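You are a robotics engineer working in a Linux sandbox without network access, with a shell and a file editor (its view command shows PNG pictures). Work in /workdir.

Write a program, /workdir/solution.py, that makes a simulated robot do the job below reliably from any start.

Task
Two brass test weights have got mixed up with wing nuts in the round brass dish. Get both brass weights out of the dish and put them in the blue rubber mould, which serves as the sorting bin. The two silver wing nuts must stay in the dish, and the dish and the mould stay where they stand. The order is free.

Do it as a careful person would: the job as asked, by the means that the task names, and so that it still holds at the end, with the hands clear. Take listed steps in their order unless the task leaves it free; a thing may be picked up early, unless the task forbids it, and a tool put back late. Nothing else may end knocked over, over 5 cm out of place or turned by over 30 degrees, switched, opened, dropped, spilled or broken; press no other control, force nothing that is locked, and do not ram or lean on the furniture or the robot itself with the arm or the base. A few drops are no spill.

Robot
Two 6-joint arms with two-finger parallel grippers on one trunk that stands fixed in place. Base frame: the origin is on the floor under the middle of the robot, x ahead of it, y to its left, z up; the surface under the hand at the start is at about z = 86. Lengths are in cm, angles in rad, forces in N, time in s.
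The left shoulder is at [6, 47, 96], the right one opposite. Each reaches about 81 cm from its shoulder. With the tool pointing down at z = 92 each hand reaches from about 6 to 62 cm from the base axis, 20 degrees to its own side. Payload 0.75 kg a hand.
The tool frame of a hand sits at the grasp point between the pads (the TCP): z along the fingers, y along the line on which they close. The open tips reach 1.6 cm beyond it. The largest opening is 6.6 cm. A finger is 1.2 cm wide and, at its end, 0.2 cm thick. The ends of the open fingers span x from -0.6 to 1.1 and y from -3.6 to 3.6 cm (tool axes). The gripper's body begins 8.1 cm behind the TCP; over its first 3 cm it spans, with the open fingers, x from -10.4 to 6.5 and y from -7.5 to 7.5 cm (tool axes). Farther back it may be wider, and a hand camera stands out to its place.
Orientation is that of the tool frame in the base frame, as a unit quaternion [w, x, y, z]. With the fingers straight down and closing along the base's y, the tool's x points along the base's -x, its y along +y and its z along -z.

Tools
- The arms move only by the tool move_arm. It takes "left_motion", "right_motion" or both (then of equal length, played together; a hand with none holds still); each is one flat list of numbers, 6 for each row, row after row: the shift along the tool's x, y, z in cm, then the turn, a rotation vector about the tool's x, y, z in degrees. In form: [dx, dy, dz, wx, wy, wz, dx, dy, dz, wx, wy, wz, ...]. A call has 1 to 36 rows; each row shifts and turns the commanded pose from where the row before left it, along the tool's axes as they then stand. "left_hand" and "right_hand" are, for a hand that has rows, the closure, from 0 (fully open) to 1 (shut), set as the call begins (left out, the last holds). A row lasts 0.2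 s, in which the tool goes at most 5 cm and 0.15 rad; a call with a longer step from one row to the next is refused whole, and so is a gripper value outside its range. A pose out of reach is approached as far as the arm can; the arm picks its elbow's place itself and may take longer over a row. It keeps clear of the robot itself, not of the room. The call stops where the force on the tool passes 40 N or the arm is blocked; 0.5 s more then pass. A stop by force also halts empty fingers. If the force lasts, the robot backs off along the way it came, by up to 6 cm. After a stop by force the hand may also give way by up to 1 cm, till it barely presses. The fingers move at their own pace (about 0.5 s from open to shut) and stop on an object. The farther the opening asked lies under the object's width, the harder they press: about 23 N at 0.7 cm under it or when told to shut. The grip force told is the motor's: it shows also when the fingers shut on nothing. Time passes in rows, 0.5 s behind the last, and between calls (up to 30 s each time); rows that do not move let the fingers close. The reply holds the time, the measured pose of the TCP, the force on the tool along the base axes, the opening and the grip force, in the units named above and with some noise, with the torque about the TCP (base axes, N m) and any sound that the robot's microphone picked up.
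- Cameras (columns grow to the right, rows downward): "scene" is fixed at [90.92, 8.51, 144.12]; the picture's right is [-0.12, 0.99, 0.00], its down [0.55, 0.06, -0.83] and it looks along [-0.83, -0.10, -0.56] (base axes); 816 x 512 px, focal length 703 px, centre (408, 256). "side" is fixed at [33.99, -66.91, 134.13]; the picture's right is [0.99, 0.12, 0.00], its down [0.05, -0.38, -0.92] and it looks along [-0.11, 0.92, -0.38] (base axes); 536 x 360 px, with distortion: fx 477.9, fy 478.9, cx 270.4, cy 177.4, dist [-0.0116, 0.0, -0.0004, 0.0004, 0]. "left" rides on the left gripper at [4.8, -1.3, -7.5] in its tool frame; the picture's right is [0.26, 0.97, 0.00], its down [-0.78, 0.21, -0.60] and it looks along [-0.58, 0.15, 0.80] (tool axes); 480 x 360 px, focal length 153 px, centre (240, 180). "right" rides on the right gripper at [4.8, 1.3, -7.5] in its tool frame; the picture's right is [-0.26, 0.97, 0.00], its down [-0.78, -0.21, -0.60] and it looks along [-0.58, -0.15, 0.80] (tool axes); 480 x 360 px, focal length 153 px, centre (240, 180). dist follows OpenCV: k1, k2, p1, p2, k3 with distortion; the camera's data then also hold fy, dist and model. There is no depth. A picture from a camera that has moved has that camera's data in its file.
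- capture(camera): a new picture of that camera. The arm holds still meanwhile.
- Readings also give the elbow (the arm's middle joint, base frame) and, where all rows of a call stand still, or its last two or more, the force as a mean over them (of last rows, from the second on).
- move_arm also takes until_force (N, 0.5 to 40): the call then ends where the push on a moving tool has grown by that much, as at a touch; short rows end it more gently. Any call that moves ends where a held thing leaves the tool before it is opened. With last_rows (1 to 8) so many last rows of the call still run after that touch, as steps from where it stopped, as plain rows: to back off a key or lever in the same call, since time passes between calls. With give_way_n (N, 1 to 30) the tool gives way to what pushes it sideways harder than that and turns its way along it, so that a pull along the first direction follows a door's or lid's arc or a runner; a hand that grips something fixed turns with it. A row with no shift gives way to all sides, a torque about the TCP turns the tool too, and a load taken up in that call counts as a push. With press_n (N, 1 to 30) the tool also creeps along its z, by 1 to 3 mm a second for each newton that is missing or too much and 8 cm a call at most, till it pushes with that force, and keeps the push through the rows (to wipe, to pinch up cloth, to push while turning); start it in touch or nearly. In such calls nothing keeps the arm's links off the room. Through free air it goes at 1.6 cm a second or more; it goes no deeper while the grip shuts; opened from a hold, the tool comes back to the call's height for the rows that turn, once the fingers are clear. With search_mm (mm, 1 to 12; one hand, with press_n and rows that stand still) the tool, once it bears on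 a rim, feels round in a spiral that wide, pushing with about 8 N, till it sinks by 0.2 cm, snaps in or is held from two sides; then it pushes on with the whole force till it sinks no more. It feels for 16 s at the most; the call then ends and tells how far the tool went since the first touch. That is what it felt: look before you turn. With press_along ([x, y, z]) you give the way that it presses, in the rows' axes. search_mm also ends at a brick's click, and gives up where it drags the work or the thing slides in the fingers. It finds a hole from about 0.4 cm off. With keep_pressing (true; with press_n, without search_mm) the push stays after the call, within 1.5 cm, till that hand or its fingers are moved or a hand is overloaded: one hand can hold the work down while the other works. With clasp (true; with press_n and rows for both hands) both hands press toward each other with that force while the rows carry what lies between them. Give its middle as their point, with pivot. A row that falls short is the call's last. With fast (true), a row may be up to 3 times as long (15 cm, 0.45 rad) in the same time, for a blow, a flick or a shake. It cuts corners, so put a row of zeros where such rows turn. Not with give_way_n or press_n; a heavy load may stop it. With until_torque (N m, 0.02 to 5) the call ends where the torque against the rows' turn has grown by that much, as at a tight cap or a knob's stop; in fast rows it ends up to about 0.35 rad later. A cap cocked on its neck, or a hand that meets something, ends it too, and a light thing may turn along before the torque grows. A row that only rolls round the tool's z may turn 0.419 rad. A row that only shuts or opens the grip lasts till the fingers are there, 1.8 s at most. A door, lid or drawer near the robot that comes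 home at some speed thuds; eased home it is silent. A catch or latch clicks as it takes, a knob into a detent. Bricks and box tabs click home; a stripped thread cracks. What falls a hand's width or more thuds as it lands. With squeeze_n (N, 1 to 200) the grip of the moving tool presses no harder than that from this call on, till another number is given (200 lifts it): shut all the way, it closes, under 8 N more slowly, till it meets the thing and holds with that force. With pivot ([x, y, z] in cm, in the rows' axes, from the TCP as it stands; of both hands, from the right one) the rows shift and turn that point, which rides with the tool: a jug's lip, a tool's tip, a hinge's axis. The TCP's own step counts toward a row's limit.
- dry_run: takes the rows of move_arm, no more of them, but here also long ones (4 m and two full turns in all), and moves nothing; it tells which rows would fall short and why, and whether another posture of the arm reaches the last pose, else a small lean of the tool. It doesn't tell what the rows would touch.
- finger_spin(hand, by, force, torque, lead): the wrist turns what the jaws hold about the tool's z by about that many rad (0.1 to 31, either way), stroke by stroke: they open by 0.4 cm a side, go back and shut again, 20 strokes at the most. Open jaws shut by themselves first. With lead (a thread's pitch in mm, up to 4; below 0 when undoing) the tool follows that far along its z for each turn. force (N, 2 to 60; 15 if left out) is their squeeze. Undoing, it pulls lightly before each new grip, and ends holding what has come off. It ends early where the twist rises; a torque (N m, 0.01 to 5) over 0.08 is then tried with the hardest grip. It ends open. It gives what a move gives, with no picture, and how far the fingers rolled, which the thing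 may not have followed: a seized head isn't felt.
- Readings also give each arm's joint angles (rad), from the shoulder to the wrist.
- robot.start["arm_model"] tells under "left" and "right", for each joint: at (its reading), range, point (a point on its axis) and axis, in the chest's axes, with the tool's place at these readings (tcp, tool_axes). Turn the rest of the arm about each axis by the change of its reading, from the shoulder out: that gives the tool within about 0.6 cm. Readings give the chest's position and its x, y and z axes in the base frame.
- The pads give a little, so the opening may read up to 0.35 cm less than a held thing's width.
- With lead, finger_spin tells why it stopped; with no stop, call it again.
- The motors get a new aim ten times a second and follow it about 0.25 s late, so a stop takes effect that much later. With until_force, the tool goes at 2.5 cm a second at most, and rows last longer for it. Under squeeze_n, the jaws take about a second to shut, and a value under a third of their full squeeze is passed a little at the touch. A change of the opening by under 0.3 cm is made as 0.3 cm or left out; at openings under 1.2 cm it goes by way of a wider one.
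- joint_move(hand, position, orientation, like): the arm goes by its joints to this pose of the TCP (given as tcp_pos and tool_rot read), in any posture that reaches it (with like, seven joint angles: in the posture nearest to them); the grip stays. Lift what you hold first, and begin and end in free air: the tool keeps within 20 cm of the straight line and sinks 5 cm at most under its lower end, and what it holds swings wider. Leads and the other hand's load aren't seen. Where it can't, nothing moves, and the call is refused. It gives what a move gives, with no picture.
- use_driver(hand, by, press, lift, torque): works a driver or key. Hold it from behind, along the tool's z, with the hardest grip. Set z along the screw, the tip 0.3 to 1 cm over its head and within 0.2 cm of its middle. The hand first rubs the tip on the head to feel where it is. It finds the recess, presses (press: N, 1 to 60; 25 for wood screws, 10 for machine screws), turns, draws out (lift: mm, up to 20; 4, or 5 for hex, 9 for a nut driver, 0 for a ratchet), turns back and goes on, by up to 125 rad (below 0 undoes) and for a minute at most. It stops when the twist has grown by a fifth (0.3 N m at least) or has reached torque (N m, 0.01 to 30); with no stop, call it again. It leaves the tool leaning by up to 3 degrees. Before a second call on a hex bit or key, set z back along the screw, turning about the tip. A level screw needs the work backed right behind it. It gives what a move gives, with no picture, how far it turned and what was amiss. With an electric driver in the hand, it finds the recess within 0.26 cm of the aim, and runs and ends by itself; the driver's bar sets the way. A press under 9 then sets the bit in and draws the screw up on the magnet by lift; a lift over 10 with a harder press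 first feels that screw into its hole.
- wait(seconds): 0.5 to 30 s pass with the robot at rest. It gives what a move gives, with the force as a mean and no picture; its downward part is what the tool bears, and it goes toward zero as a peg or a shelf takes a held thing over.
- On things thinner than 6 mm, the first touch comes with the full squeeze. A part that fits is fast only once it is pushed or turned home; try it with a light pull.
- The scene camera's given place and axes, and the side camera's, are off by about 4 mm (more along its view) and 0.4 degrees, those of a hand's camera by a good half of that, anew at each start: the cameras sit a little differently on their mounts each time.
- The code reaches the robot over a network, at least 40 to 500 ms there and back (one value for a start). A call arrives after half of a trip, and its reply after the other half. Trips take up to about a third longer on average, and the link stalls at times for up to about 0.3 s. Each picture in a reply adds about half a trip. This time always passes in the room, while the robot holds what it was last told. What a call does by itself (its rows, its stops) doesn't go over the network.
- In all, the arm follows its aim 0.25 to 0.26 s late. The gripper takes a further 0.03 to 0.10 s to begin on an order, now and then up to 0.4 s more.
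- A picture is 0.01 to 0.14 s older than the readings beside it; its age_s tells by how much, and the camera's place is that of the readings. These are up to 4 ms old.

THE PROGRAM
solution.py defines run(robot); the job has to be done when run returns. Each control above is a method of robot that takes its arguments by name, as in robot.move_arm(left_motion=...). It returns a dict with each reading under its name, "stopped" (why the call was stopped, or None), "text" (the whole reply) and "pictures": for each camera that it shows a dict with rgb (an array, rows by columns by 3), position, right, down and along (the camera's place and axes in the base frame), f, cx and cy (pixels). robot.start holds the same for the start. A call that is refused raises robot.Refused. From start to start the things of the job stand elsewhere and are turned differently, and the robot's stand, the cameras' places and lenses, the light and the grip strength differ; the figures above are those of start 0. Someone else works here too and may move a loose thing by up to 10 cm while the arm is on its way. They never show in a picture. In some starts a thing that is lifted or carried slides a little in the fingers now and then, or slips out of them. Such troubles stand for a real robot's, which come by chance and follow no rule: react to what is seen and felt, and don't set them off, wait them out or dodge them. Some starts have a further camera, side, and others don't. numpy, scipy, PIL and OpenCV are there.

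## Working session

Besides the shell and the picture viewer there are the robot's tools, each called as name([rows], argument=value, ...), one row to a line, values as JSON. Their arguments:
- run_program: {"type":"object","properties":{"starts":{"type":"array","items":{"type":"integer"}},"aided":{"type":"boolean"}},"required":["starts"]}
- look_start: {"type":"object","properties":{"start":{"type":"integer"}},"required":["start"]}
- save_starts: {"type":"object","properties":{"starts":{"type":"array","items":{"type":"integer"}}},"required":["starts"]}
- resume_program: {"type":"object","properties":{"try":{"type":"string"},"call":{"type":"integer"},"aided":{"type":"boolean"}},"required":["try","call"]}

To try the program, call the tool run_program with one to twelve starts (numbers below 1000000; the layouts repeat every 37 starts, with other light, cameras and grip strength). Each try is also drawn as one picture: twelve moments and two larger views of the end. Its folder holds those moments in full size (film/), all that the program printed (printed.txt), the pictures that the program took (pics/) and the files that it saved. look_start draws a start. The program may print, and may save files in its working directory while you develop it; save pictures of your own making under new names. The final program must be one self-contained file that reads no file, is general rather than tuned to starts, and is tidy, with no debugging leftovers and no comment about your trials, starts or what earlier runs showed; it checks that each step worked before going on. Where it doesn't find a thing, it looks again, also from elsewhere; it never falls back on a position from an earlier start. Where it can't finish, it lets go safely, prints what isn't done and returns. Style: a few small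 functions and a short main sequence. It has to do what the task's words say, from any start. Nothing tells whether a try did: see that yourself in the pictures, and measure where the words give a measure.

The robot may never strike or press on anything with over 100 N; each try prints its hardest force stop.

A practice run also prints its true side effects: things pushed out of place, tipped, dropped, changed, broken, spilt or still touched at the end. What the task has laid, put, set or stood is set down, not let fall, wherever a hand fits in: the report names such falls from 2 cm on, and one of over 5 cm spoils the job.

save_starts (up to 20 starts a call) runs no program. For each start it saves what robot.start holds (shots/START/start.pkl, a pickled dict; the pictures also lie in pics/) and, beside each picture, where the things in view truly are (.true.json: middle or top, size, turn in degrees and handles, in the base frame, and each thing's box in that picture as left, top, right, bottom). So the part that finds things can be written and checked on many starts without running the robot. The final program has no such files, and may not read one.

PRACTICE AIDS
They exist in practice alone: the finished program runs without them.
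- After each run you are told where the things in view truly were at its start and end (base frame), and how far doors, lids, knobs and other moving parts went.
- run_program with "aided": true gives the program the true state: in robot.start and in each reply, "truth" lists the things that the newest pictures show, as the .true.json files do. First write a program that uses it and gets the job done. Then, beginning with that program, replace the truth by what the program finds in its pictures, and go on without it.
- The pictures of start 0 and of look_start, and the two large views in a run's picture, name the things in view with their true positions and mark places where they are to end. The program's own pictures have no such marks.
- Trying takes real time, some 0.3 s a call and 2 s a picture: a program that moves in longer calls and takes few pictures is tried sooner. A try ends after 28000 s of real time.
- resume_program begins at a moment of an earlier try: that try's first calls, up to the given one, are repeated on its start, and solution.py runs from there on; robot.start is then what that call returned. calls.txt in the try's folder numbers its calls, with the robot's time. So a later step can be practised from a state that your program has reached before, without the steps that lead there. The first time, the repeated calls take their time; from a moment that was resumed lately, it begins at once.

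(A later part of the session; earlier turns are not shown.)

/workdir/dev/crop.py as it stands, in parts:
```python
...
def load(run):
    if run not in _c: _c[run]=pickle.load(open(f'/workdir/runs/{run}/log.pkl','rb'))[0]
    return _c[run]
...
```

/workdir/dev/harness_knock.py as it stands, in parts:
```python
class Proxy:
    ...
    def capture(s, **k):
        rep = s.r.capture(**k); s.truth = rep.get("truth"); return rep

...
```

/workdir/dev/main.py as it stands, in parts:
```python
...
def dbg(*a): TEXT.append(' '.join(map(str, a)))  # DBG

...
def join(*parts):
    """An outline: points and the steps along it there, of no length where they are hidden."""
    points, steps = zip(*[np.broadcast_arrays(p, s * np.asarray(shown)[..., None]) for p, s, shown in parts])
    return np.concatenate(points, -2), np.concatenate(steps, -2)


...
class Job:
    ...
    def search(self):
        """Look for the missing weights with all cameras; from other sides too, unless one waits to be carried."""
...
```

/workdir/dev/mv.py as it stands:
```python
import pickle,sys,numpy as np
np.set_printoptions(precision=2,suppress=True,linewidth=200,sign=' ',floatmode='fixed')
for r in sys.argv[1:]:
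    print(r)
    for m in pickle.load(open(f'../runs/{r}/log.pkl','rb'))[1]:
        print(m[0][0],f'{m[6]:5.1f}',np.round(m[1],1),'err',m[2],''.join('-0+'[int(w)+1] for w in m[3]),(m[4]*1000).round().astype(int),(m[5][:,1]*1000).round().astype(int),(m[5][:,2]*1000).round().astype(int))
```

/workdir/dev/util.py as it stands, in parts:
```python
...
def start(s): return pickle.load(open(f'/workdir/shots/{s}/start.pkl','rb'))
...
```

```bash
cd /workdir && cut -c1-230 runs/036_start246/dbg.txt | head -150
```

```text
      dish [43.64  5.86] level 0.29 [-0.2  0.1] score 1.01
      mould [47.73 22.66 -0.06] level 0.29 [0. 0.] score 0.90
  inspect dish [43.64  5.86 86.4 ] left 0.0 missing ['large', 'small']
      dish [44.23  5.65] level 0.23 [-2.   1.6] score 1.10
      found [0.8, 0.8] one nut [41.62  7.97 87.25] [ 1.    0.03 -0.  ]
      found [0.58] other nut [46.84  3.3  87.25] [-1.   -0.05  0.  ]
      found [0.95, 0.45, 0.9, 0.44] large [41.84  3.54 87.67] [-0.  0.  1.]
      found [0.9, 0.4] small [46.68  7.8  87.5 ] [-0. -0.  1.]
TRIP large [41.84  3.54 87.67] [-0.  0.  1.]
    trip left to None cost 2.0: [94. -8. -1.] [1.59 2.   0.42] gap 0.72 tall 0.0 stretch 56.7 bend 1.37 pos [42.06  3.3  90.89] -> [-66.  -7.] [1.19 0.29 1.6  1.21] gap 0.73 tall 0.0 stretch 47.2 bend 1.14 pos [45.59 22.48 91.32]
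    trip right to None cost 43.0: [-5. 26. -0.] [ 1.65 -1.    0.36] gap 0.42 tall 0.0 stretch 54.9 bend 0.92 pos [41.83  3.52 90.93] -> [ 3. 57.] [ 1.2   2.17 -4.5  -3.06] gap -0.16 tall 0.0 stretch 58.7 bend 0.46 pos [42.62 18.45
    ROUTE left None [2.0, 43.0]
      err [-0.    0.24 -0.31]
    at +6.5: [42.31  4.22 94.66] stretch 57.29 t 25.0
      dish [44.35  5.58] level 0.43 [-3.7  1.5] score 1.13
      found [0.54, 0.54] one nut [41.85  7.86 87.25] [1.   0.04 0.  ]
      track large by [ 0.01 -0.    0.11] axis [-0. -0.  1.] score 0.80
    trip left to None cost 2.3: [ 95. -10.  -1.] [1.68 2.08 0.42] gap 1.42 tall 0.0 stretch 57.3 bend 1.42 pos [42.27  3.95 90.85] -> [-66.  -8.] [1.19 0.29 1.6  1.21] gap 0.72 tall 0.0 stretch 55.4 bend 1.57 pos [50.34 23.11 91.2
      err [ 0.06 -0.04  0.09]
    at +3.0: [42.52  3.9  91.57] stretch 57.34 t 27.9
      dish [44.32  5.71] level 0.21 [-3.9  1.3] score 1.18
      track large by [-0.01 -0.01  0.  ] axis [-0.01  0.    1.  ] score 0.89
      err [ 0.09  0.03 -0.01]
    at +1.0: [42.52  4.1  89.48] stretch 57.74 t 29.5
      dish [44.3   5.76] level 0.22 [-3.6  1.3] score 1.13
      track large by [-0.   -0.01  0.05] axis [-0.01 -0.    1.  ] score 0.92
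      err [ 0.05  0.1  -0.14]
    at +0.0: [42.46  4.2  88.4 ] stretch 58.01 t 30.8
      dish [44.29  5.77] level 0.22 [-3.5  1.4] score 1.14
      track large by [ 0.01 -0.    0.01] axis [-0.01 -0.    1.  ] score 1.00
    miss [ 0.06  0.09 -0.15]
    gripped 2.5 span 2.56 held [ 0.69 -0.02  0.67] [ 0.18  0.01 -0.98]
      err [-0.09 -0.09 -0.8 ]
    at +6.5: [42.39  4.12 94.1 ] stretch 57.41 t 34.9
    set down left at None cost 0.8: [-49.  -9.] [ 1.2   0.32 -1.93  1.41] gap 0.72 tall 0.0 stretch 50.3 bend 1.34 pos [45.93 23.28 88.67]
      err [-0.21 -0.38  0.24]
    at +6.5: [45.72 22.9  95.41] stretch 52.19 t 41.5
      mould [49.6  25.54  2.85] level 0.23 [-3.2  2.4] score 0.74
      track large by [ 0.05 -0.03  0.03] axis [0.04 0.07 1.  ] score 0.36
    hold [0.69 0.   0.67] [ 0.18  0.01 -0.98] width 0.86
    set down left at None cost 0.9: [-67.  -9.] [ 1.2   0.3  -1.74  1.82] gap 0.70 tall 0.0 stretch 49.1 bend 1.28 pos [47.82 26.56 88.67]
      err [ 0.15 -0.18  0.93]
      err [ 0.1  -0.08  0.  ]
    at +3.0: [47.92 26.48 91.67] stretch 49.95 t 45.1
      mould [50.69 25.81 -0.02] level 0.55 [-3.3  2.7] score 0.42
SETBACK the mould is no longer where it was
      err [ 0.15  0.54 -0.78]
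      err [ 0.1   0.29 -0.35]
    at +6.5: [48.02 26.77 97.82] stretch 52.24 t 48.7
      dish [48.09 21.7 ] level 0.10 [0.1 0. ] score 0.48
      dish [48.58 21.12] level 0.26 [0.2 0.1] score 0.84
      mould [50.14 32.56  0.18] level 0.20 [ 0.1 -0. ] score 0.90
    set down left at None cost 0.8: [-49.  -9.] [ 1.2   0.32 -0.99  1.08] gap 0.72 tall 0.0 stretch 48.9 bend 1.32 pos [49.47 32.9  88.68]
    at +6.5: [49.34 33.39 94.81] stretch 50.72 t 52.2
      mould [50.38 32.    0.12] level 0.13 [-1.   3.3] score 1.08
      track large by [-0.22  0.27 -0.32] axis [ 0.07 -0.01  1.  ] score 0.41
    hold [0.69 0.   0.67] [ 0.18  0.01 -0.98] width 0.86
    set down left at None cost 0.8: [-51.  -9.] [ 1.2   0.31 -0.64  1.18] gap 0.71 tall 0.0 stretch 49.0 bend 1.32 pos [50.01 32.42 88.68]
      err [-0.04 -0.02 -0.05]
    at +3.0: [49.97 32.4  91.63] stretch 49.83 t 54.3
      mould [50.51 31.86  0.12] level 0.24 [-1.9  3.8] score 1.13
      track large by [-0.62  0.66  0.59] axis [0.02 0.03 1.  ] score 0.43
    hold [0.69 0.   0.67] [ 0.18  0.01 -0.98] width 0.86
    set down left at None cost 0.8: [-51.  -9.] [ 1.2   0.31 -1.35  1.1 ] gap 0.71 tall 0.0 stretch 48.4 bend 1.31 pos [49.44 32.2  88.69]
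      err [0.56 0.07 1.88]
      err [0.56 0.04 1.87]
SETBACK the left hand is blocked on its way down
      err [-0.07 -0.21 -0.09]
    at +6.5: [49.93 32.03 97.97] stretch 51.20 t 60.0
      dish [48.32 42.42] level -0.03 [0.  0.1] score 0.34
      dish [48.96 20.84] level 0.21 [0. 0.] score 0.91
      mould [50.15 32.53  0.18] level 0.11 [0.1 0. ] score 0.54
      mould [50.03 32.98  0.17] level 0.25 [0.4 0.2] score 0.84
    set down left at None cost 0.9: [-58. -10.] [1.2  0.32 1.52 1.52] gap 0.72 tall 0.0 stretch 49.8 bend 1.34 pos [51.74 33.72 88.67]
      err [0.02 0.19 0.11]
    at +6.5: [51.76 33.91 95.28] stretch 51.74 t 63.8
      mould [50.08 31.83  0.13] level 0.17 [-2.6  3.9] score 1.00
      track large by [-0.13 -0.41  0.21] axis [-0.07  0.13  0.99] score 0.50
    hold [0.69 0.   0.67] [ 0.18  0.01 -0.98] width 0.86
    set down left at None cost 0.9: [-49. -10.] [1.2  0.29 1.15 1.46] gap 0.69 tall 0.0 stretch 50.5 bend 1.37 pos [51.52 32.54 88.62]
      err [-0.1   0.01  0.13]
    at +3.0: [51.42 32.55 91.76] stretch 51.27 t 66.4
      mould [50.28 31.87  0.12] level 0.19 [-3.   4.9] score 1.16
      track large by [-0.18 -0.53 -0.31] axis [-0.08  0.14  0.99] score 0.49
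    hold [0.69 0.   0.67] [ 0.18  0.01 -0.98] width 0.86
    set down left at None cost 0.9: [-50. -10.] [1.2  0.28 1.17 1.44] gap 0.68 tall 0.0 stretch 50.3 bend 1.37 pos [51.73 32.56 88.63]
      err [ 0.5  -0.55  1.88]
      err [ 0.43 -0.8   1.74]
SETBACK the left hand is blocked on its way down
      err [ 0.02  0.13 -0.03]
    at +6.5: [52.18 31.89 97.83] stretch 53.07 t 72.0
      dish [79.17 12.8 ] level 0.05 [0.1 0. ] score 0.29
      dish [48.94 20.84] level 0.22 [0. 0.] score 0.94
      mould [ 52.53 -44.51   0.12] level 0.02 [-0.1  0.1] score 0.41
      mould [50.21 32.83  0.16] level 0.21 [0.4 0.2] score 0.79
    set down left at None cost 1.8: [-57.  -9.] [ 1.2   0.55 -2.83  0.97] gap 0.55 tall 0.0 stretch 46.2 bend 1.27 pos [47.58 33.02 88.9 ]
      err [ 0.    0.03 -0.05]
    at +6.5: [47.58 33.05 95.35] stretch 48.23 t 76.1
      mould [50.38 31.91  0.1 ] level 0.13 [-0.7  3.7] score 1.01
      track large by [-0.49 -0.3  -0.38] axis [-0.    0.07  1.  ] score 0.62
    hold [ 0.45 -0.57  1.  ] [ 0.26  0.05 -0.96] width 0.83
    set down left at None cost 2.2: [-79. -13.] [ 1.2   0.33 -2.16  1.03] gap 0.73 tall 0.0 stretch 46.8 bend 1.24 small 0.74 pos [48.64 32.18 89.06]
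      err [ 0.05 -0.09  0.01]
    at +3.0: [48.69 32.09 92.07] stretch 47.87 t 78.2
      mould [50.59 31.74  0.12] level -0.04 [-1.4  2.8] score 1.15
      track large by [ 0.1  -0.05 -0.32] axis [0.12 0.05 0.99] score 0.56
    hold [ 0.35 -0.46  1.31] [ 0.27  0.12 -0.95] width 0.83
    set down left at None cost 1.9: [-88. -14.] [ 1.2   0.28 -1.94  1.05] gap 0.68 tall 0.0 stretch 46.9 bend 1.21 pos [48.81 32.03 89.4 ]
      err [ 0.01 -0.27  0.75]
      err [ 0.06 -0.27  0.68]
      err [ 0.08 -0.26  0.68]
    at +1.0: [48.89 31.77 91.08] stretch 47.18 t 81.6
      mould [50.09 31.67  0.12] level 0.58 [-2.2  1.7] score 1.02
      track large by [ 0.21 -0.07 -0.25] axis [-0.04  0.09  1.  ] score 0.60
    hold [ 0.28 -0.25  1.56] [ 0.31 -0.02 -0.95] width 0.83
    STOP 47.0119933702778 stopped in row 3 (left hand): the force on the tool passed its limit at 42 N (the readings are from after the stop); the commanded pose is now the measured one [-8.7, 2.8, 1.1] 83.5
SETBACK the left arm stopped: stopped in row 3 (left hand): the force on the tool passed its limit at 42 N (the readings are from after the stop); the commanded pose is now the measured one
      err [ 0.05  0.06 -0.03]
    at +6.5: [48.85 31.87 98.16] stretch 49.41 t 85.8
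      dish [47.99 21.83] level 0.03 [0.1 0.1] score 0.50
      dish [48.79 20.98] level 0.21 [0.1 0.1] score 0.87
      mould [54.39 33.23  0.18] level 0.14 [0.  0.1] score 0.58
    set down left at None cost 0.9: [-42. -16.] [ 1.2   0.32 -1.01  0.98] gap 0.72 tall 0.0 stretch 55.1 bend 1.61 pos [54.   33.73 89.57]
      err [0.16 0.27 0.06]
    at +6.5: [54.16 34.   96.13] stretch 56.85 t 91.2
      mould [51.6  32.41  0.09] level 1.00 [-3.1  2.5] score 0.51
SETBACK the mould is no longer where it was
      dish [79.18 12.67] level 0.06 [ 0. -0.] score 0.28
      dish [48.89 20.89] level 0.23 [0.1 0.1] score 0.93
      mould [50.32 33.14  0.29] level 0.09 [ 0.1 -0. ] score 0.51
      mould [50.25 32.89  0.19] level 0.19 [0.3 0.2] score 0.71
    set down left at None cost 1.0: [-39. -17.] [ 1.2   0.25 -3.26  0.64] gap 0.65 tall 0.0 stretch 49.8 bend 1.48 pos [47.63 33.06 89.47]
    at +6.5: [47.88 33.24 96.04] stretch 51.73 t 95.0
      mould [50.47 32.07  0.13] level 0.33 [-1.6  2.5] score 0.80
      track large by [-0.01 -0.03 -0.  ] axis [-0.06 -0.06  1.  ] score 0.61
    hold [ 0.27 -0.27  1.56] [ 0.28 -0.08 -0.96] width 0.83
    set down left at None cost 2.1: [-43. -16.] [ 1.16  0.2  -3.61  0.98] gap 0.46 tall 0.0 stretch 49.2 bend 1.45 pos [47.48 32.6  89.49]
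      err [-0.04 -0.16 -0.11]
    at +3.0: [47.44 32.44 92.38] stretch 49.95 t 97.2
      mould [50.51 33.5   0.14] level 0.31 [-0.2  2.5] score 0.92
      track large by [ 0.11  0.31 -0.33] axis [-0.09 -0.07  0.99] score 0.66
    hold [ 0.38 -0.03  1.95] [ 0.28 -0.11 -0.95] width 0.83
    set down left at None cost 1.2: [-40. -16.] [ 1.2   0.32 -3.19  0.69] gap 0.72 tall 0.0 stretch 49.4 bend 1.47 pos [47.9  33.5  89.99]
      err [-0.16 -0.35  0.63]
      err [-0.13 -0.3   0.59]
      err [-0.09 -0.3   0.55]
    at +1.0: [47.81 33.2  91.55] stretch 49.60 t 100.6
      mould [50.47 32.39  0.2 ] level 0.62 [-0.4  2. ] score 0.64
      track large by [-0.04 -0.13  0.32] axis [-0.1  -0.02  0.99] score 0.59
    hold [ 0.37 -0.14  1.61] [ 0.28 -0.09 -0.96] width 0.83
```

View /workdir/runs/036_start246/film.png

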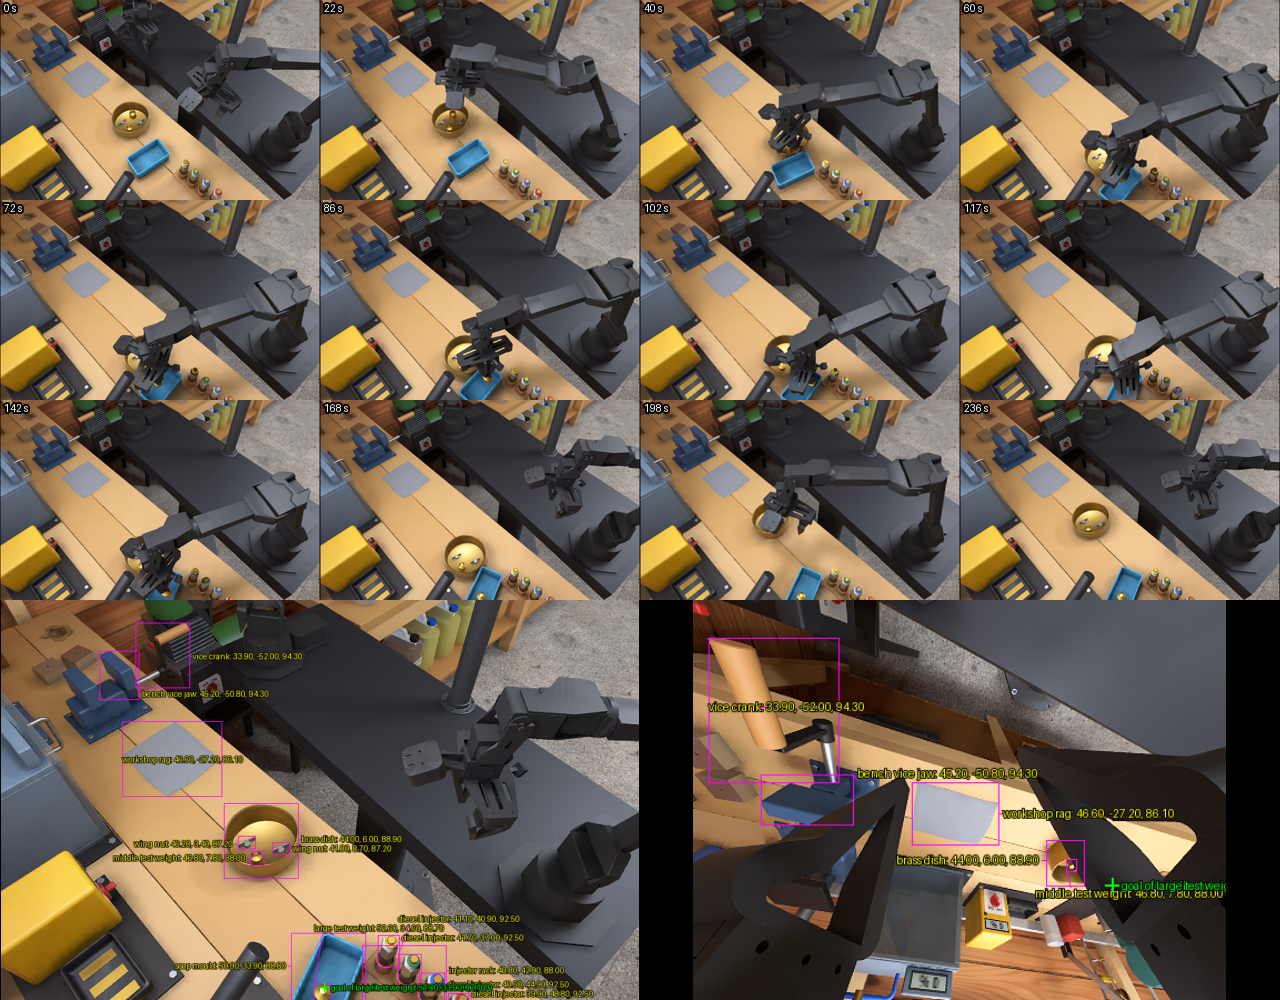

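```bash
cd /workdir && cat > dev/t40.py <<'E'
import glob,re
n=0;ch=0;sl=0
for f in sorted(glob.glob('/workdir/runs/*/dbg.txt')):
    g=None
    for l in open(f):
        m=re.search(r'gripped ([\d.]+)',l)
        if m: g=float(m.group(1)); n+=1; flagged=False
        if 'slipped out' in l: sl+=1
        m=re.search(r'hold .* width ([\d.]+)',l)
        if m and g and abs(float(m.group(1))-g)>0.12 and not flagged:
            flagged=True; ch+=1; print(f.split('/')[-2],g,l.strip())
print(n,ch,sl)
E
python3 dev/t40.py; cut -c1-200 runs/036_start246/dbg.txt | sed -n '150,400p' | grep -v "err \[" | grep -v "set down\|hold \|track" | tail -70; cat dev/slides.py | head -40
```

```text
016_start39 3.43 hold [-0.02  0.27  0.82] [-0.79  0.37  0.49] width 2.5
036_start246 2.5 hold [0.69 0.   0.67] [ 0.18  0.01 -0.98] width 0.86
313 2 47
      mould [50.07 33.15  0.23] level 0.08 [0.1 0.1] score 0.43
      mould [49.83 33.65  0.33] level 0.20 [0.3 0.3] score 0.90
    at +6.5: [49.37 34.4  96.05] stretch 52.60 t 109.3
      mould [50.17 33.74  0.21] level 0.43 [0.9 3.4] score 0.89
    at +3.0: [50.19 34.17 92.94] stretch 51.44 t 111.4
      mould [49.99 34.66  0.22] level 0.60 [2.7 3. ] score 0.80
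SETBACK the left hand is blocked on its way down
    at +6.5: [49.74 34.91 98.99] stretch 52.84 t 116.8
      dish [48.07 21.48] level 0.18 [-0.1  0.1] score 0.49
      dish [48.81 21.  ] level 0.26 [0.1 0.1] score 0.94
      mould [ 52.57 -44.32   0.12] level -0.00 [-0.   0.1] score 0.41
      mould [50.57 34.6   0.53] level 0.10 [0.2 0.1] score 0.89
    at +6.5: [52.4  36.2  96.34] stretch 54.93 t 120.4
      mould [50.58 34.27  0.42] level -0.11 [1.3 3.4] score 1.12
    at +3.0: [52.47 35.74 93.21] stretch 53.46 t 122.4
      mould [50.71 33.9   0.4 ] level -0.31 [-0.4  3.9] score 1.10
    at +1.0: [51.75 34.71 91.23] stretch 52.87 t 124.3
      mould [50.96 33.89  0.39] level 0.16 [-1.1  3.7] score 1.08
SETBACK the left hand is blocked on its way down
    at +6.5: [51.93 34.57 98.11] stretch 54.94 t 129.2
      dish [47.94 21.63] level 0.20 [0.  0.2] score 0.49
      dish [48.85 20.93] level 0.24 [0.1 0.1] score 0.94
      mould [49.87 35.6   0.65] level 0.07 [-0.   0.1] score 0.40
      mould [50.55 34.55  0.53] level 0.11 [0.2 0.2] score 0.89
    at +6.5: [51.59 34.87 96.68] stretch 52.70 t 133.6
      mould [50.72 33.83  0.4 ] level -0.52 [-1.4  3.2] score 0.96
    at +3.0: [51.79 34.51 93.15] stretch 51.72 t 135.7
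      mould [50.91 33.83  0.4 ] level -0.56 [-1.6  3.2] score 1.12
    at +1.0: [52.27 34.69 91.34] stretch 51.53 t 137.6
      mould [51.01 33.75  0.4 ] level -0.59 [-1.9  3. ] score 1.14
SETBACK the left hand is blocked on its way down
    at +6.5: [52.46 34.64 97.39] stretch 53.57 t 142.1
      dish [74.5  12.03] level 0.11 [-0.1 -0. ] score 0.30
      dish [48.86 20.92] level 0.24 [0.1 0.1] score 0.95
      mould [ 52.98 -44.36   0.09] level 0.02 [-0.   0.1] score 0.39
      mould [50.69 34.4   0.54] level 0.06 [0.1 0.1] score 0.90
    at +6.5: [52.89 36.44 96.67] stretch 54.71 t 146.8
      mould [50.57 33.9   0.41] level -0.59 [-2.7  3.4] score 1.10
    at +3.0: [53.7  35.32 93.78] stretch 54.13 t 148.9
      mould [50.71 34.02  0.41] level -0.53 [-2.4  3.6] score 1.16
    at +1.0: [53.85 35.4  91.94] stretch 53.48 t 150.8
      mould [50.88 34.08  0.41] level -0.49 [-2.   3.5] score 1.14
    at +0.0: [53.93 35.6  91.38] stretch 53.28 t 152.1
    release at [53.35 35.51 88.71] [-0.14 -0.06  0.99] fall 0.75
    at +6.5: [53.88 35.61 97.85] stretch 55.46 t 156.0
  inspect mould [50.88 34.08 86.5 ] left 0.0 missing []
    STOP 56.393498096265525 stopped in row 5 (left hand): the force on the tool passed its limit at 40 N (the readings are from after the stop); the commanded pose is now the measured one [17.1, -4.7,
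SETBACK the left arm stopped: stopped in row 5 (left hand): the force on the tool passed its limit at 40 N (the readings are from after the stop); the commanded pose is now the measured one
    STOP 56.78666813053197 stopped in row 4 (left hand): the force on the tool passed its limit at 40 N (the readings are from after the stop); the commanded pose is now the measured one [11.2, -3.5, 
    STOP 56.92369417487788 stopped in row 3 (left hand): the force on the tool passed its limit at 40 N (the readings are from after the stop); the commanded pose is now the measured one [10.7, -2.7, 
    STOP 56.98612523353837 stopped in row 2 (left hand): the force on the tool passed its limit at 40 N (the readings are from after the stop); the commanded pose is now the measured one [15.1, -4.4, 
    STOP 57.24710733010966 stopped in row 2 (left hand): the force on the tool passed its limit at 40 N (the readings are from after the stop); the commanded pose is now the measured one [15.5, -4.2, 
      dish [47.78 20.7 ] level 0.52 [-0.4  0.2] score 1.03
      mould [50.35 34.44  0.46] level 0.05 [0.1 0.1] score 0.98
  inspect dish [47.78 20.7  86.4 ] left 0.0 missing []
      dish [49.06 20.73] level -0.13 [-3.6  0.2] score 1.04
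      found [0.56, 0.56] one nut [50.95 17.94 87.25] [ 1.   -0.05  0.  ]
      found [0.49] other nut [47.08 23.53 87.25] [ 0.94 -0.33 -0.  ]
    SLIDE [49.06 20.73 86.4 ] to [44.35  5.58 86.4 ]
    at +6.5: [46.86 13.64 98.25] stretch 55.11 t 192.5
  inspect dish [49.06 20.73 86.4 ] left 0.9 missing []
      dish [43.49  7.35] level -0.11 [-2.9  1.5] score 0.36
    SLIDE [49.06 20.73 86.4 ] to [44.35  5.58 86.4 ]
    at +6.5: [47.19 13.89 98.11] stretch 55.30 t 219.2
  inspect dish [49.06 20.73 86.4 ] left -0.9 missing []
      dish [43.21  6.43] level 0.02 [-3.1  1.1] score 0.78
  inspect dish [43.21  6.43 86.4 ] left -0.9 missing []
      dish [44.11  5.9 ] level 0.24 [-2.6  1.4] score 1.05
      found [0.79, 0.79] one nut [42.07  8.59 87.25] [ 0.95 -0.31 -0.  ]
      found [0.77] other nut [46.03  3.45 87.26] [-0.99  0.12 -0.  ]
import glob,re,sys,numpy as np
np.set_printoptions(precision=2,suppress=True)
for d in sorted(glob.glob('runs/%s*'%sys.argv[1])):
    try: L=open(d+'/dbg.txt').read().split('\n')
    except: continue
    for i,l in enumerate(L):
        m=re.match(r'\s+gripped ([\d.]+) span ([\d.]+) held \[(.*?)\] \[(.*?)\]',l)
        if m:
            mid=np.array(m[3].split(),float); ax=np.array(m[4].split(),float)
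            H=[]
            for k in L[i+1:]:
                h=re.match(r'\s+hold \[(.*?)\] \[(.*?)\] width ([\d.]+)',k)
                if h: H.append(np.r_[np.array(h[1].split(),float)-mid,np.array(h[2].split(),float)[0]-ax[0],float(h[3])-float(m[1])])
                if 'release' in k or 'SETBACK' in k: break
            if H: print(d[5:],m[1],'z %.2f'%mid[2],'dx dz',np.array(H)[:,0],np.array(H)[:,2],'dax %.2f dw %.2f'%tuple(H[-1][3:]))
            else: print(d[5:],m[1],'z %.2f'%mid[2],'   ---',k[:40])
```

```bash
cd /workdir && P=runs/035_start242/pics; ls $P/*.png | xargs -n1 basename | sed 's/.png//' | tr '\n' ' '; cat dev/pcrop.py; cat dev/slips.py
```

```text
000_left 000_right 000_scene 000_side 003_scene 004_side 007_right 014_right 016_right 018_right 021_right 027_right 029_right 033_right 035_right 041_right 048_left 050_left 052_left 055_left 061_scene 062_side 067_left 072_right 080_left 083_left 085_left 087_left 095_scene 096_side 100_left 105_right 113_left 115_left 117_left 119_left 124_left 126_left 128_left 131_left 139_left 145_left 147_left 149_left 152_left 160_scene 161_side 165_left 170_right 178_right 182_right 190_scene 191_side 197_right 206_right 211_right 215_right 219_right 227_scene 228_side 234_right 243_left 245_left 249_left 254_left 258_left 263_scene 264_side 272_scene 273_side 281_scene 282_side 287_right 296_left 298_left 301_left 304_left 311_left 313_left 315_left 317_left 324_left 332_right 340_scene 341_side 347_right 354_scene 355_side 361_right 369_scene 370_side 376_right 383_scene 384_side 390_right 397_scene 398_side 404_right 411_scene 412_side 418_right 426_scene 427_side 433_right 441_scene 442_side 448_right 462_scene 463_side 468_right 476_scene 477_side 483_right 491_scene 492_side 498_right import sys,json,cv2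,numpy as np
# pcrop.py run x y cols names...
run,x,y,cols=sys.argv[1],float(sys.argv[2]),float(sys.argv[3]),int(sys.argv[4])
T=[]
for n in sys.argv[5:]:
    import glob
    f=glob.glob(f'/workdir/runs/{run}/pics/{int(n):03d}_*.png')[0]
    j=json.load(open(f[:-4]+'.json'));im=cv2.imread(f)
    l=np.array([j['right'],j['down'],j['along']])@(np.array([x,y,87.])-j['position'])
    c=np.array([j['cx'],j['cy']])+j['f']*l[:2]/l[2]; r=j['f']*8/l[2]
    S=260;k=S/(2*r)
    t=cv2.warpAffine(im,np.array([[k,0,S/2-k*c[0]],[0,k,S/2-k*c[1]]]),(S,S),flags=cv2.INTER_CUBIC)
    cv2.putText(t,n,(3,16),0,0.55,(0,255,0),2);T.append(t)
while len(T)%cols:T.append(0*T[0])
cv2.imwrite('/workdir/dev/a.png',np.vstack([np.hstack(T[i:i+cols]) for i in range(0,len(T),cols)]))
import glob,re,sys,numpy as np
for d in sorted(glob.glob('runs/%s*'%sys.argv[1])):
    try: L=open(d+'/dbg.txt').read().split('\n')
    except: continue
    for i,l in enumerate(L):
        m=re.match(r'\s+gripped ([\d.]+) span ([\d.]+) held \[(.*?)\] \[(.*?)\]',l)
        if m:
            mid=np.array(m[3].split(),float); ax=np.array(m[4].split(),float)
            out='?'
            for k in L[i+1:]:
                if 'left the tool' in k: out='SLIP '+re.search(r'row \d+',k)[0]+(' lift' if k==L[i+1] else ' later');break
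                if 'release' in k: out='ok';break
                if 'SETBACK' in k: out=k;break
            w=float(m[1]); body=2.5 if w>2.3 else 2.1
            top=mid+ax*body/2
            tipx=mid[0]+ax[0]*(1.6-mid[2])/ax[2] if abs(ax[2])>0.3 else np.nan
            print(d[5:],w,'top x %.2f z %.2f  tipx %.2f'%(top[0],top[2],tipx),mid,ax,out)
```

```bash
cd /workdir && python3 dev/pcrop.py 035_start242 45.3 -7 6 139 145 152 160 170 178 182 190 197 206 211 215 219 227 234 243 249 258 263 287 296 304 332 340
```

```text
(no output)
```

View /workdir/dev/a.png

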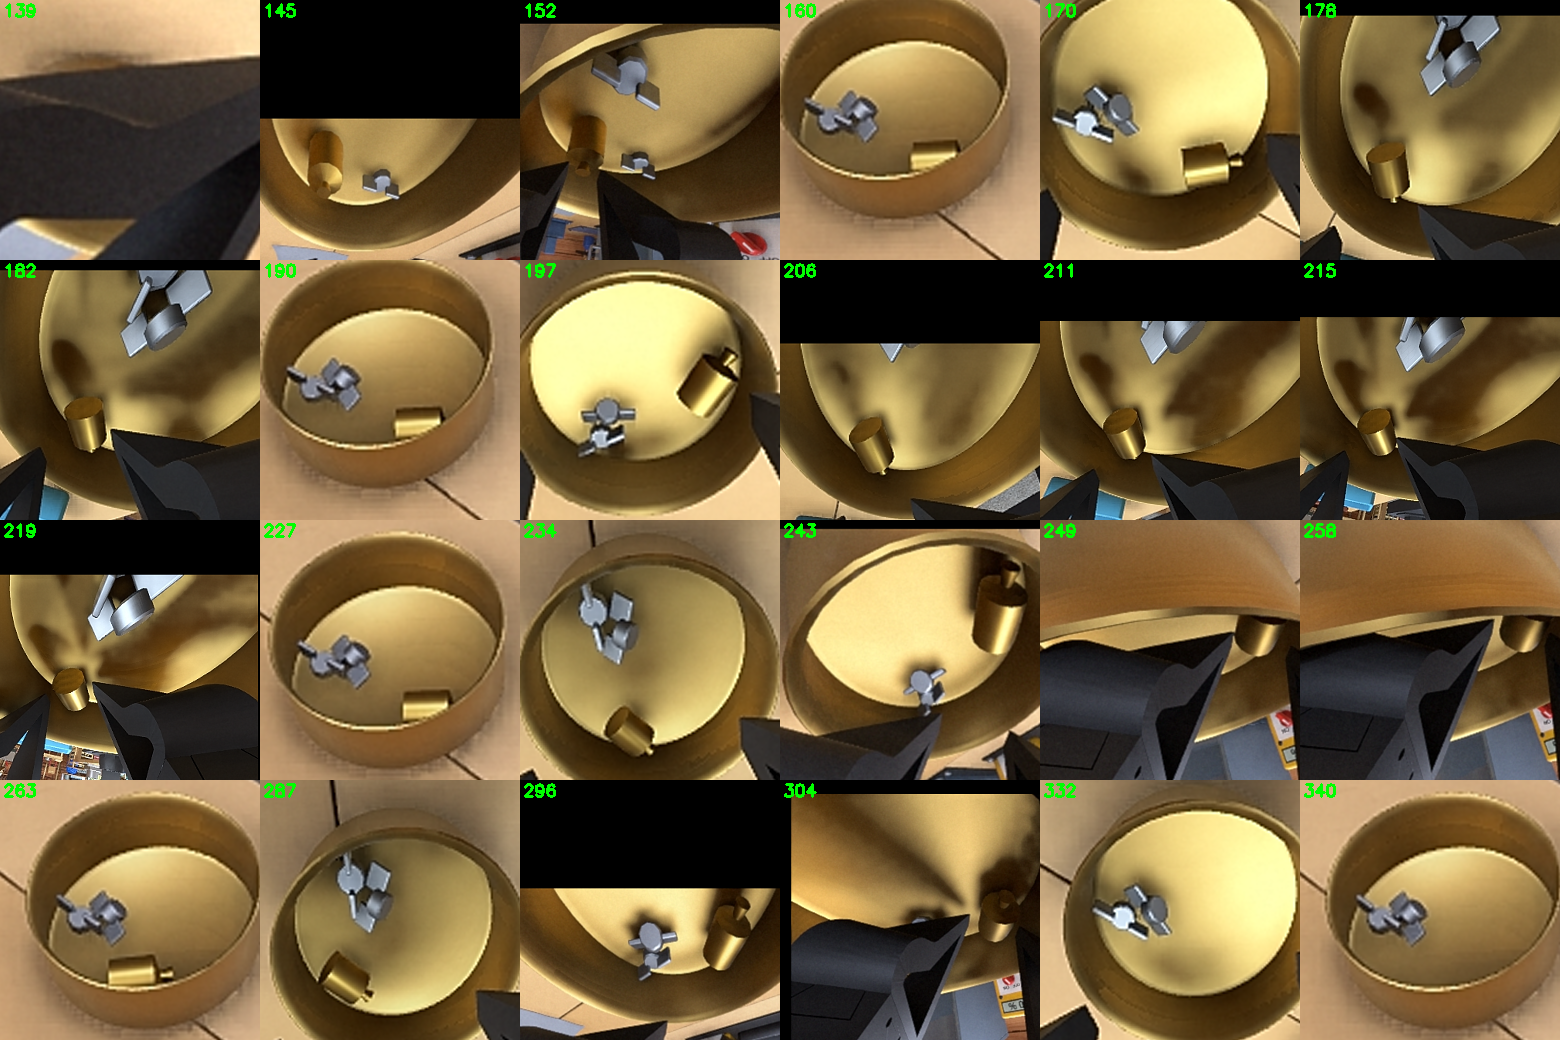

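```bash
cd /workdir && cat > dev/cmap.py <<'E'
import sys,glob
run=sys.argv[1]
pics=sorted(f.split('/')[-1][:-4] for f in glob.glob(f'/workdir/runs/{run}/pics/*.png') if '/000_' not in f)
it=iter(pics);out=[]
for l in open(f'/workdir/runs/{run}/calls.txt'):
    n,t,_,k=l.split()[:4]
    s=f"{n}@{t}"+(':'+next(it) if k=='capture' else '' if k=='move_arm' else ':'+k)
    if int(sys.argv[2])<=int(n)<=int(sys.argv[3]): out.append(s)
print(' '.join(out))
E
python3 dev/cmap.py 035_start242 125 200; echo; python3 dev/cmap.py 035_start242 295 330; cat > solution.py <<'E'
import numpy as np
def run(robot):
    print(robot.start["text"][:1500])
    robot.capture(camera="scene"); robot.capture(camera="side"); robot.capture(camera="right")
E
cat > dev/t41.py <<'E'
import glob,re,collections
C=collections.Counter()
for f in sorted(glob.glob('/workdir/runs/*/dbg.txt')):
    L=open(f).read().split('\n')
    for i,l in enumerate(L):
        m=re.search(r'gripped ([\d.]+) span ([\d.]+) held \[.*?\] \[(.*?)\]',l)
        if m:
            kind='knob' if float(m[2])<1.2 else 'upright' if abs(float(m[3].split()[2]))>0.7 else 'lying'
            out='other';n=0
            for k in L[i+1:]:
                if 'at +' in k: n+=1
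                if 'slipped out' in k: out=f'slip{min(n,2)}';break
                if 'release' in k: out='ok';break
                if 'SETBACK' in k: break
            C[kind,out]+=1
for k in sorted(C): print(k,C[k])
E
python3 dev/t41.py
```

```text
125@217.1:149_left 126@218.6 127@218.7:152_left 128@220.3 129@222.8 130@224.4 131@226.9 132@228.6 133@231.9 134@232.0:160_scene 135@232.3:161_side 136@234.5 137@237.6 138@238.5 139@238.6:165_left 140@241.9 141@244.5 142@245.9 143@246.0:170_right 144@254.8 145@258.7 146@260.1 147@262.8 148@263.8 149@264.8 150@264.9:178_right 151@267.3 152@268.1 153@269.0 154@269.1:182_right 155@270.5 156@271.8 157@274.2 158@275.9 159@277.0 160@281.3 161@281.4:190_scene 162@281.6:191_side 163@284.0 164@286.6 165@288.1 166@288.9 167@289.8 168@289.9:197_right 169@298.1 170@299.1 171@300.2 172@305.4 173@307.3 174@309.9 175@311.0 176@311.1:206_right 177@313.5 178@314.6 179@315.5 180@315.6:211_right 181@317.1 182@318.2 183@319.0 184@319.1:215_right 185@320.6 186@321.6 187@322.5 188@322.7:219_right 189@323.9 190@324.9 191@327.1 192@328.0 193@330.1 194@334.1 195@334.2:227_scene 196@334.5:228_side 197@337.0 198@339.8 199@341.2 200@342.1

295@486.8:332_right 296@488.8 297@490.9 298@492.1 299@493.4 300@494.4 301@495.4 302@498.3 303@498.4:340_scene 304@498.7:341_side 305@501.8 306@504.7 307@506.1 308@506.9 309@507.8 310@507.9:347_right 311@509.9 312@511.9 313@513.2 314@514.6 315@515.7 316@518.6 317@518.8:354_scene 318@519.0:355_side 319@521.7 320@524.5 321@526.0 322@526.8 323@527.7 324@527.8:361_right 325@530.0 326@532.1 327@533.3 328@534.6 329@535.6 330@536.6
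('knob', 'ok') 53
('knob', 'other') 11
('knob', 'slip0') 6
('knob', 'slip1') 3
('lying', 'ok') 32
('lying', 'other') 2
('lying', 'slip0') 10
('upright', 'ok') 157
('upright', 'other') 8
('upright', 'slip0') 23
('upright', 'slip1') 5
```

```bash
cd /workdir/dev && python3 mv.py 036_start242 | grep "^r" | cut -c1-150 | head -50
```

```text
r   4.4 [ -2.70 -21.50  -1.50] err [-0.09  0.04 -0.01] --+-+- [ -6   1  -1   2  -1 -10] [-27   5] [-10   9]
r   8.1 [18.30 22.00 -5.50] err [-0.12 -0.21  0.30] ++-0+- [ 3 10 -6 -3 -4  6] [-25  11] [-14   8]
r   9.3 [ 0.10  0.20 -3.80] err [-0.00  0.02  0.04] +++--+ [ 1  1 -1 -2  2  4] [-25  12] [-14   8]
r  26.9 [ 0.00  0.00  3.50] err [ 0.04  0.06  0.10] 0--0+0 [ 0 -3  8 -2 -4  0] [-27  11] [-9  9]
r  28.1 [ 4.30  3.00 -0.10] err [ 0.13 -0.20 -0.06] -+-+-+ [ 6  3 -7 -6  3  4] [-26  13] [-13   8]
r  31.9 [ 1.00  1.40 -7.40] err [-0.14  0.06 -0.32] +++--0 [-1 -6  0 -6 -3 -4] [-27  10] [-13   8]
r  34.9 [ 0.10  0.10 -2.80] err [-0.04  0.09 -0.04] +++--+ [ 0  0 -1 -4  4  4] [-27   9] [-13   7]
r  36.5 [ 0.00 -0.10 -1.90] err [ 0.03  0.00 -0.06] +++--+ [ 1 -3  4 -1 -3  1] [-28   8] [-13   9]
r  37.8 [ 0.10  0.00 -1.10] err [-0.13 -0.11 -0.05] -+++-- [ 0  1 -2  0 -7  0] [-28   8] [-13   8]
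r  41.9 [ 0.00  0.00  6.50] err [ 0.12 -0.01 -0.36] 0--0+0 [ 1 -7  1  1  3  1] [-32   7] [-12   9]
r  44.4 [-10.60   8.40   0.70] err [-0.03  0.05 -0.01] ++-++- [-3  1 -2  6  3 -1] [-32   7] [-13   8]
r  45.4 [ 0.60  0.70 -0.30] err [ 0.02 -0.01 -0.35] --++-- [ 0 -7  3  0 -2  2] [-36   6] [-13  10]
r  47.5 [-0.10 -0.00 -3.10] err [ 0.22  0.22  0.24] ++--00 [-2 -4 14 10  1  0] [-37   3] [-4 13]
r  49.3 [-0.20 -0.20 -2.20] err [-0.04 -0.03 -0.20] 00++-0 [ 0 -1 -5 -1  4  2] [-37   3] [-5  9]
r  50.5 [ 0.10  0.10 -0.60] err [-0.09 -0.03  0.16] 0++0-0 [-1  7 -8 -1  4  5] [-36   8] [-7  4]
r  54.5 [ 0.00 -0.00  6.50] err [-0.00 -0.15  0.06] 0--0++ [ 2  0  3 -1 -9 -9] [-35   8] [-6  5]
r  57.5 [-2.10 -3.20  5.80] err [ 0.03 -0.06  0.08] 0--0+- [ 2  5 -6 -2  4  5] [-33   9] [-9  4]
r  64.5 [-11.80 -32.40   6.30] err [-0.01 -0.11  0.11] --+-+- [ 7 10 -4 -4  6  2] [-27  11] [-10   1]
r 145.2 [17.80 22.00 -5.60] err [ 0.13 -0.09 -0.51] ++-0+- [  3 -11   1   1  -3   1] [-29   4] [-9  2]
r 146.2 [-0.10  0.10 -3.00] err [ 0.25  0.15 -0.30] +-+0-0 [  1 -15  14   0  -3  -2] [-38   1] [-6 10]
r 156.5 [ 0.00  0.00  3.80] err [ 0.07  0.02 -0.01] 0+-0++ [ 0  0 -1  1  4  2] [-38   1] [-7 10]
r 160.8 [ 0.70  4.50  0.00] err [ 0.02  0.04 -0.07] -+-++- [-1 -8 12  1 -9 -5] [-39  -3] [  0  12]
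r 164.7 [ 0.40 -0.10 -7.40] err [-0.02  0.15  0.17] -+++-- [-2  1  4 -2  0 -5] [-39  -3] [  1  14]
r 167.2 [ 0.20  0.30 -3.30] err [-0.00 -0.07 -0.24] 0-++-- [ 0 -6  4  5 -6 -3] [-43  -4] [  2  17]
r 168.8 [ 0.40  0.80 -1.90] err [ 0.15  0.11  0.24] ++-+-- [ 1  1  4 -3  3  5] [-42  -3] [  5  18]
r 170.2 [ 0.00  0.20 -1.10] err [-0.14 -0.08 -0.06] ++--++ [ 0  3 -8 -2  2  2] [-42  -1] [  0  16]
r 174.2 [ 0.00  0.00  6.50] err [ 0.00 -0.07 -0.49] 0---++ [  0 -10   3   3  -6   0] [-48  -3] [  2  17]
r 178.6 [-7.20  6.00  0.90] err [ 0.07 -0.02 -0.17] ++--++ [ 1 -2 -3  1  4  1] [-48  -4] [  0  16]
r 179.7 [ 0.70  1.10 -0.10] err [-0.16  0.09 -0.03] 0-++-0 [-3 -4  7 -2 -7 -8] [-50  -5] [  1  20]
r 182.0 [ 0.20 -0.10 -3.80] err [ 0.01  0.01  0.06] 0+--+- [ 0  2 -1  1  2  3] [-50  -4] [  1  20]
r 183.8 [-0.10  0.10 -2.00] err [ 0.05 -0.07 -0.27] 0+++-- [  1   1 -12   2  12  -1] [-50  -3] [-2 13]
r 185.0 [-0.00  0.00 -0.70] err [-0.06 -0.01  0.01] 00+0-- [ 0  2 -4 -2  2 -2] [-50  -3] [-3 11]
r 189.8 [ 0.00 -0.00  6.50] err [-0.08  0.06  0.52] 0--0++ [ 0  4  9 -4 -8 -4] [-47  -2] [  3  13]
r 192.9 [-1.90 -3.30  5.60] err [ 0.11  0.02  0.06] 0-+-+- [ 0 -2  6  3 -2  4] [-49  -3] [  4  16]
r 198.3 [-11.40 -31.80   6.30] err [-0.09  0.17 -0.23] --+-+- [ -6   6 -12  -3  17  -5] [-45  -2] [ 2  9]
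r 229.5 [17.60 25.00 -5.30] err [-0.22 -0.24 -0.24] ++--++ [  1   4 -14  -5  -4   0] [-44   1] [-7  6]
r 230.8 [ 0.90  1.20 -3.30] err [ 0.06  0.14  0.12] 0++--+ [-1 -6 14  1 -6 -3] [-45  -3] [-4 15]
r 233.2 [-0.80 -1.00  3.30] err [ 0.09  0.04  0.08] 0--0+- [ 0 -4 10  2 -4  3] [-48  -4] [  2  16]
r 236.1 [-17.60 -25.30   5.40] err [ 0.06 -0.04 -0.25] --+++- [  7   5 -12  -5  15   0] [-45  -3] [ 0  9]
r 264.6 [19.30 23.20 -5.30] err [-0.33 -0.06 -0.11] ++-++- [-2  2 -6 -3 -9 -2] [-44  -2] [-4  8]
r 265.8 [ 0.30  0.10 -3.40] err [ 0.11  0.14  0.15] --+--- [-1  0  5  1  4  5] [-45  -2] [-3 11]
r 268.3 [-0.10 -0.10  3.60] err [ 0.10 -0.09 -0.13] 0+-0++ [ 2  0 -4  2  3 -5] [-45  -2] [-5 10]
r 271.1 [-19.50 -23.10   5.60] err [-0.07 -0.02 -0.02] --+++- [ 1  3 -3 -3  2  3] [-43  -1] [-6  8]
r 339.5 [19.00 23.40 -5.50] err [-0.18 -0.12  0.03] ++-++- [ -1   7 -11   0   0  -1] [-41   3] [-12   6]
r 340.7 [ 0.40  0.30 -3.50] err [ 0.04  0.11 -0.06] 0++0-- [-2 -1 -1  2  6 -2] [-41   3] [-13   6]
r 342.8 [-0.20 -0.20  3.60] err [ 0.10  0.05  0.13] 0+-0++ [ 1 -2  8 -1 -1  3] [-42   1] [-8  7]
r 345.6 [-19.10 -23.50   5.40] err [ 0.12  0.01  0.03] --+-+- [ 4  0  1 -2  4  9] [-42   1] [-8  8]
```

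resume_program(try="035_start242", call=313)

```text
start 242: the program ran to its end; ended at 514 s after 3 calls; force stops 0; side effects: wing nuts tipped; wing nuts was pushed out of place; wing nuts was pushed out of place; picture: runs/037_start242/film.png
truly, at the start (base frame, cm): middle test weight middle [47.8, -5.9, 88.0], turned -3.0 degrees; soap mould middle [47.5, 14.7, 88.5], turned -166.0 degrees; large test weight middle [42.6, -9.7, 88.2], turned -3.0 degrees; wing nut middle [42.8, -5.2, 87.2], turned -3.0 degrees; brass dish middle [45.2, -7.8, 88.9], turned -3.0 degrees; diesel injector middle [47.6, 24.3, 92.5], turned -3.0 degrees; wing nut middle [47.6, -10.4, 87.2], turned -3.0 degrees; diesel injector middle [47.8, 28.3, 92.5], turned -3.0 degrees; diesel injector middle [48.0, 32.3, 92.5], turned -3.0 degrees; injector rack middle [47.9, 30.3, 88.0], turned -3.0 degrees; diesel injector middle [48.2, 36.3, 92.5], turned -3.0 degrees; workshop rag middle [43.1, -36.2, 86.1], its own corners [[35.4, -45.2, 86.1], [50.2, -45.3, 86.1], [50.4, -27.6, 86.1], [35.7, -27.5, 86.2]], 100% lying open
truly, at the end (base frame, cm): middle test weight middle [49.0, 14.1, 87.6], turned 17.0 degrees; soap mould middle [47.5, 14.7, 88.5], turned -166.0 degrees; large test weight middle [45.6, 13.8, 87.8], turned 175.0 degrees; brass dish middle [45.5, -4.8, 88.9], turned -9.0 degrees; wing nut middle [46.4, -7.5, 87.0], turned 64.0 degrees; wing nut middle [47.6, -8.8, 87.2], turned 89.0 degrees; battery charger switch middle [70.8, -14.8, 90.5], turned to -0.0 degrees (shut 0.0, open 70.0); diesel injector middle [48.0, 32.3, 92.5], turned -3.0 degrees; diesel injector middle [47.8, 28.3, 92.5], turned -3.0 degrees; diesel injector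 middle [48.2, 36.3, 92.5], turned -3.0 degrees; diesel injector middle [47.6, 24.3, 92.5], turned -3.0 degrees; workshop rag middle [43.1, -36.2, 86.1], its own corners [[35.4, -45.2, 86.1], [50.2, -45.3, 86.1], [50.4, -27.6, 86.1], [35.7, -27.5, 86.2]], 100% lying open; injector rack middle [47.9, 30.3, 88.0], turned -3.0 degrees; blow booth door middle [63.9, -39.7, 97.7], turned to 0.0 degrees (shut 0.0, open 105.0); rusty pipe nipple middle [47.8, 50.1, 87.3], turned 87.0 degrees; rusty coach bolt middle [47.5, 55.9, 86.9], turned 88.0 degrees
truly, parts that move: vice crank turns from 0 (shut) to 360 (open) degrees: 0 at the start, 0 to 0 on the way, 0 at the end; bench vice jaw slides from 0 (shut) to 56 (open) mm: 0 at the start, 0 to 0 on the way, 0 at the end; battery charger switch turns from 0 (shut) to 70 (open) degrees: -0 at the start, -0 to -0 on the way, -0 at the end; blow booth door turns from 0 (shut) to 105 (open) degrees: 0 at the start, 0 to 0 on the way, 0 at the end; injector tester pump lever turns from 0 (shut) to 40 (open) degrees: -0 at the start, -0 to -0 on the way, -0 at the end; pressure pipe union turns from 0 (shut) to 85 (open) degrees: 85 at the start, 85 to 85 on the way, 85 at the end
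clock: 513.2
left_tcp_pos: [23.93, 33.15, 107.63]
left_tool_rot: [0.0, 0.322, 0.947, -0.006]
left_wrist_force: [10.0, -5.7, 3.9]
left_ft_torque: [-0.27, -0.24, -0.02]
left_gripper_width: 6.58
left_gripper_force: 0.0
left_joint angles: [0.646, -0.438, 0.0, 1.946, 0.012, 1.632, -0.01]
left_elbow: [0.09, 51.39, 125.71]
right_tcp_pos: [45.78, -9.28, 99.54]
right_tool_rot: [0.074, -0.392, 0.915, 0.062]
right_wrist_force: [7.3, 5.4, 7.2]
right_ft_torque: [-0.2, 0.35, 0.02]
right_gripper_width: 0.0
right_gripper_force: 23.1
right_joint angles: [0.733, 0.572, 0.0, 0.96, 0.07, 1.431, -0.08]
right_elbow: [21.81, -32.78, 118.0]
right joints allow a turn about the tool's z of: [3.142, -2.967]
chest position: [0.0, -0.02, 96.0]
chest axes: [[1.0, 0.0, 0.0], [0.0, 1.0, 0.0], [0.0, 0.0, 1.0]]
```

```bash
cd /workdir && cat > solution.py <<'E'
import numpy as np
def run(robot):
    s=robot.start
    print({k:v for k,v in s.items() if k not in ('pictures','text','arm_model','truth') and not k.startswith(('left','chest'))})
    print([l for l in s['text'].split('\n') if not l.startswith(('left_','right_','chest'))])
E
python3 - <<'E'
import json,glob,numpy as np
np.set_printoptions(precision=2,suppress=True)
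for n in (7,72,105,170,178,182,197,206,211,215,219,234,287,332,347,361):
    f=glob.glob(f'/workdir/runs/035_start242/pics/{n:03d}_right.json')[0];j=json.load(open(f))
    print(n,np.array(j['position']),np.array(j['along']))
E
```

```text
7 [ 37.17 -14.04 105.7 ] [ 0.6   0.38 -0.71]
72 [ 38.89 -12.85 105.92] [ 0.57  0.38 -0.73]
105 [ 39.43 -12.95 106.21] [ 0.54  0.37 -0.75]
170 [ 39.1  -13.09 106.59] [ 0.53  0.39 -0.75]
178 [ 48.45 -12.5  101.09] [-0.28  0.8  -0.54]
182 [ 48.54 -12.36  97.75] [-0.25  0.81 -0.52]
197 [ 35.79  -4.94 107.24] [ 0.65 -0.21 -0.73]
206 [ 47.8  -12.45 100.  ] [-0.24  0.89 -0.39]
211 [ 48.32 -12.26  96.67] [-0.24  0.89 -0.37]
215 [ 49.01 -11.55  95.36] [-0.24  0.89 -0.39]
219 [ 49.35 -11.09  93.91] [-0.24  0.89 -0.38]
234 [ 46.41 -16.15 106.75] [ 0.04  0.79 -0.61]
287 [ 46.18 -15.26 106.38] [ 0.04  0.8  -0.6 ]
332 [ 38.36 -11.13 106.99] [ 0.58  0.43 -0.69]
347 [ 38.13 -11.26 106.72] [ 0.56  0.44 -0.7 ]
361 [ 38.13 -11.2  106.71] [ 0.57  0.44 -0.69]
```

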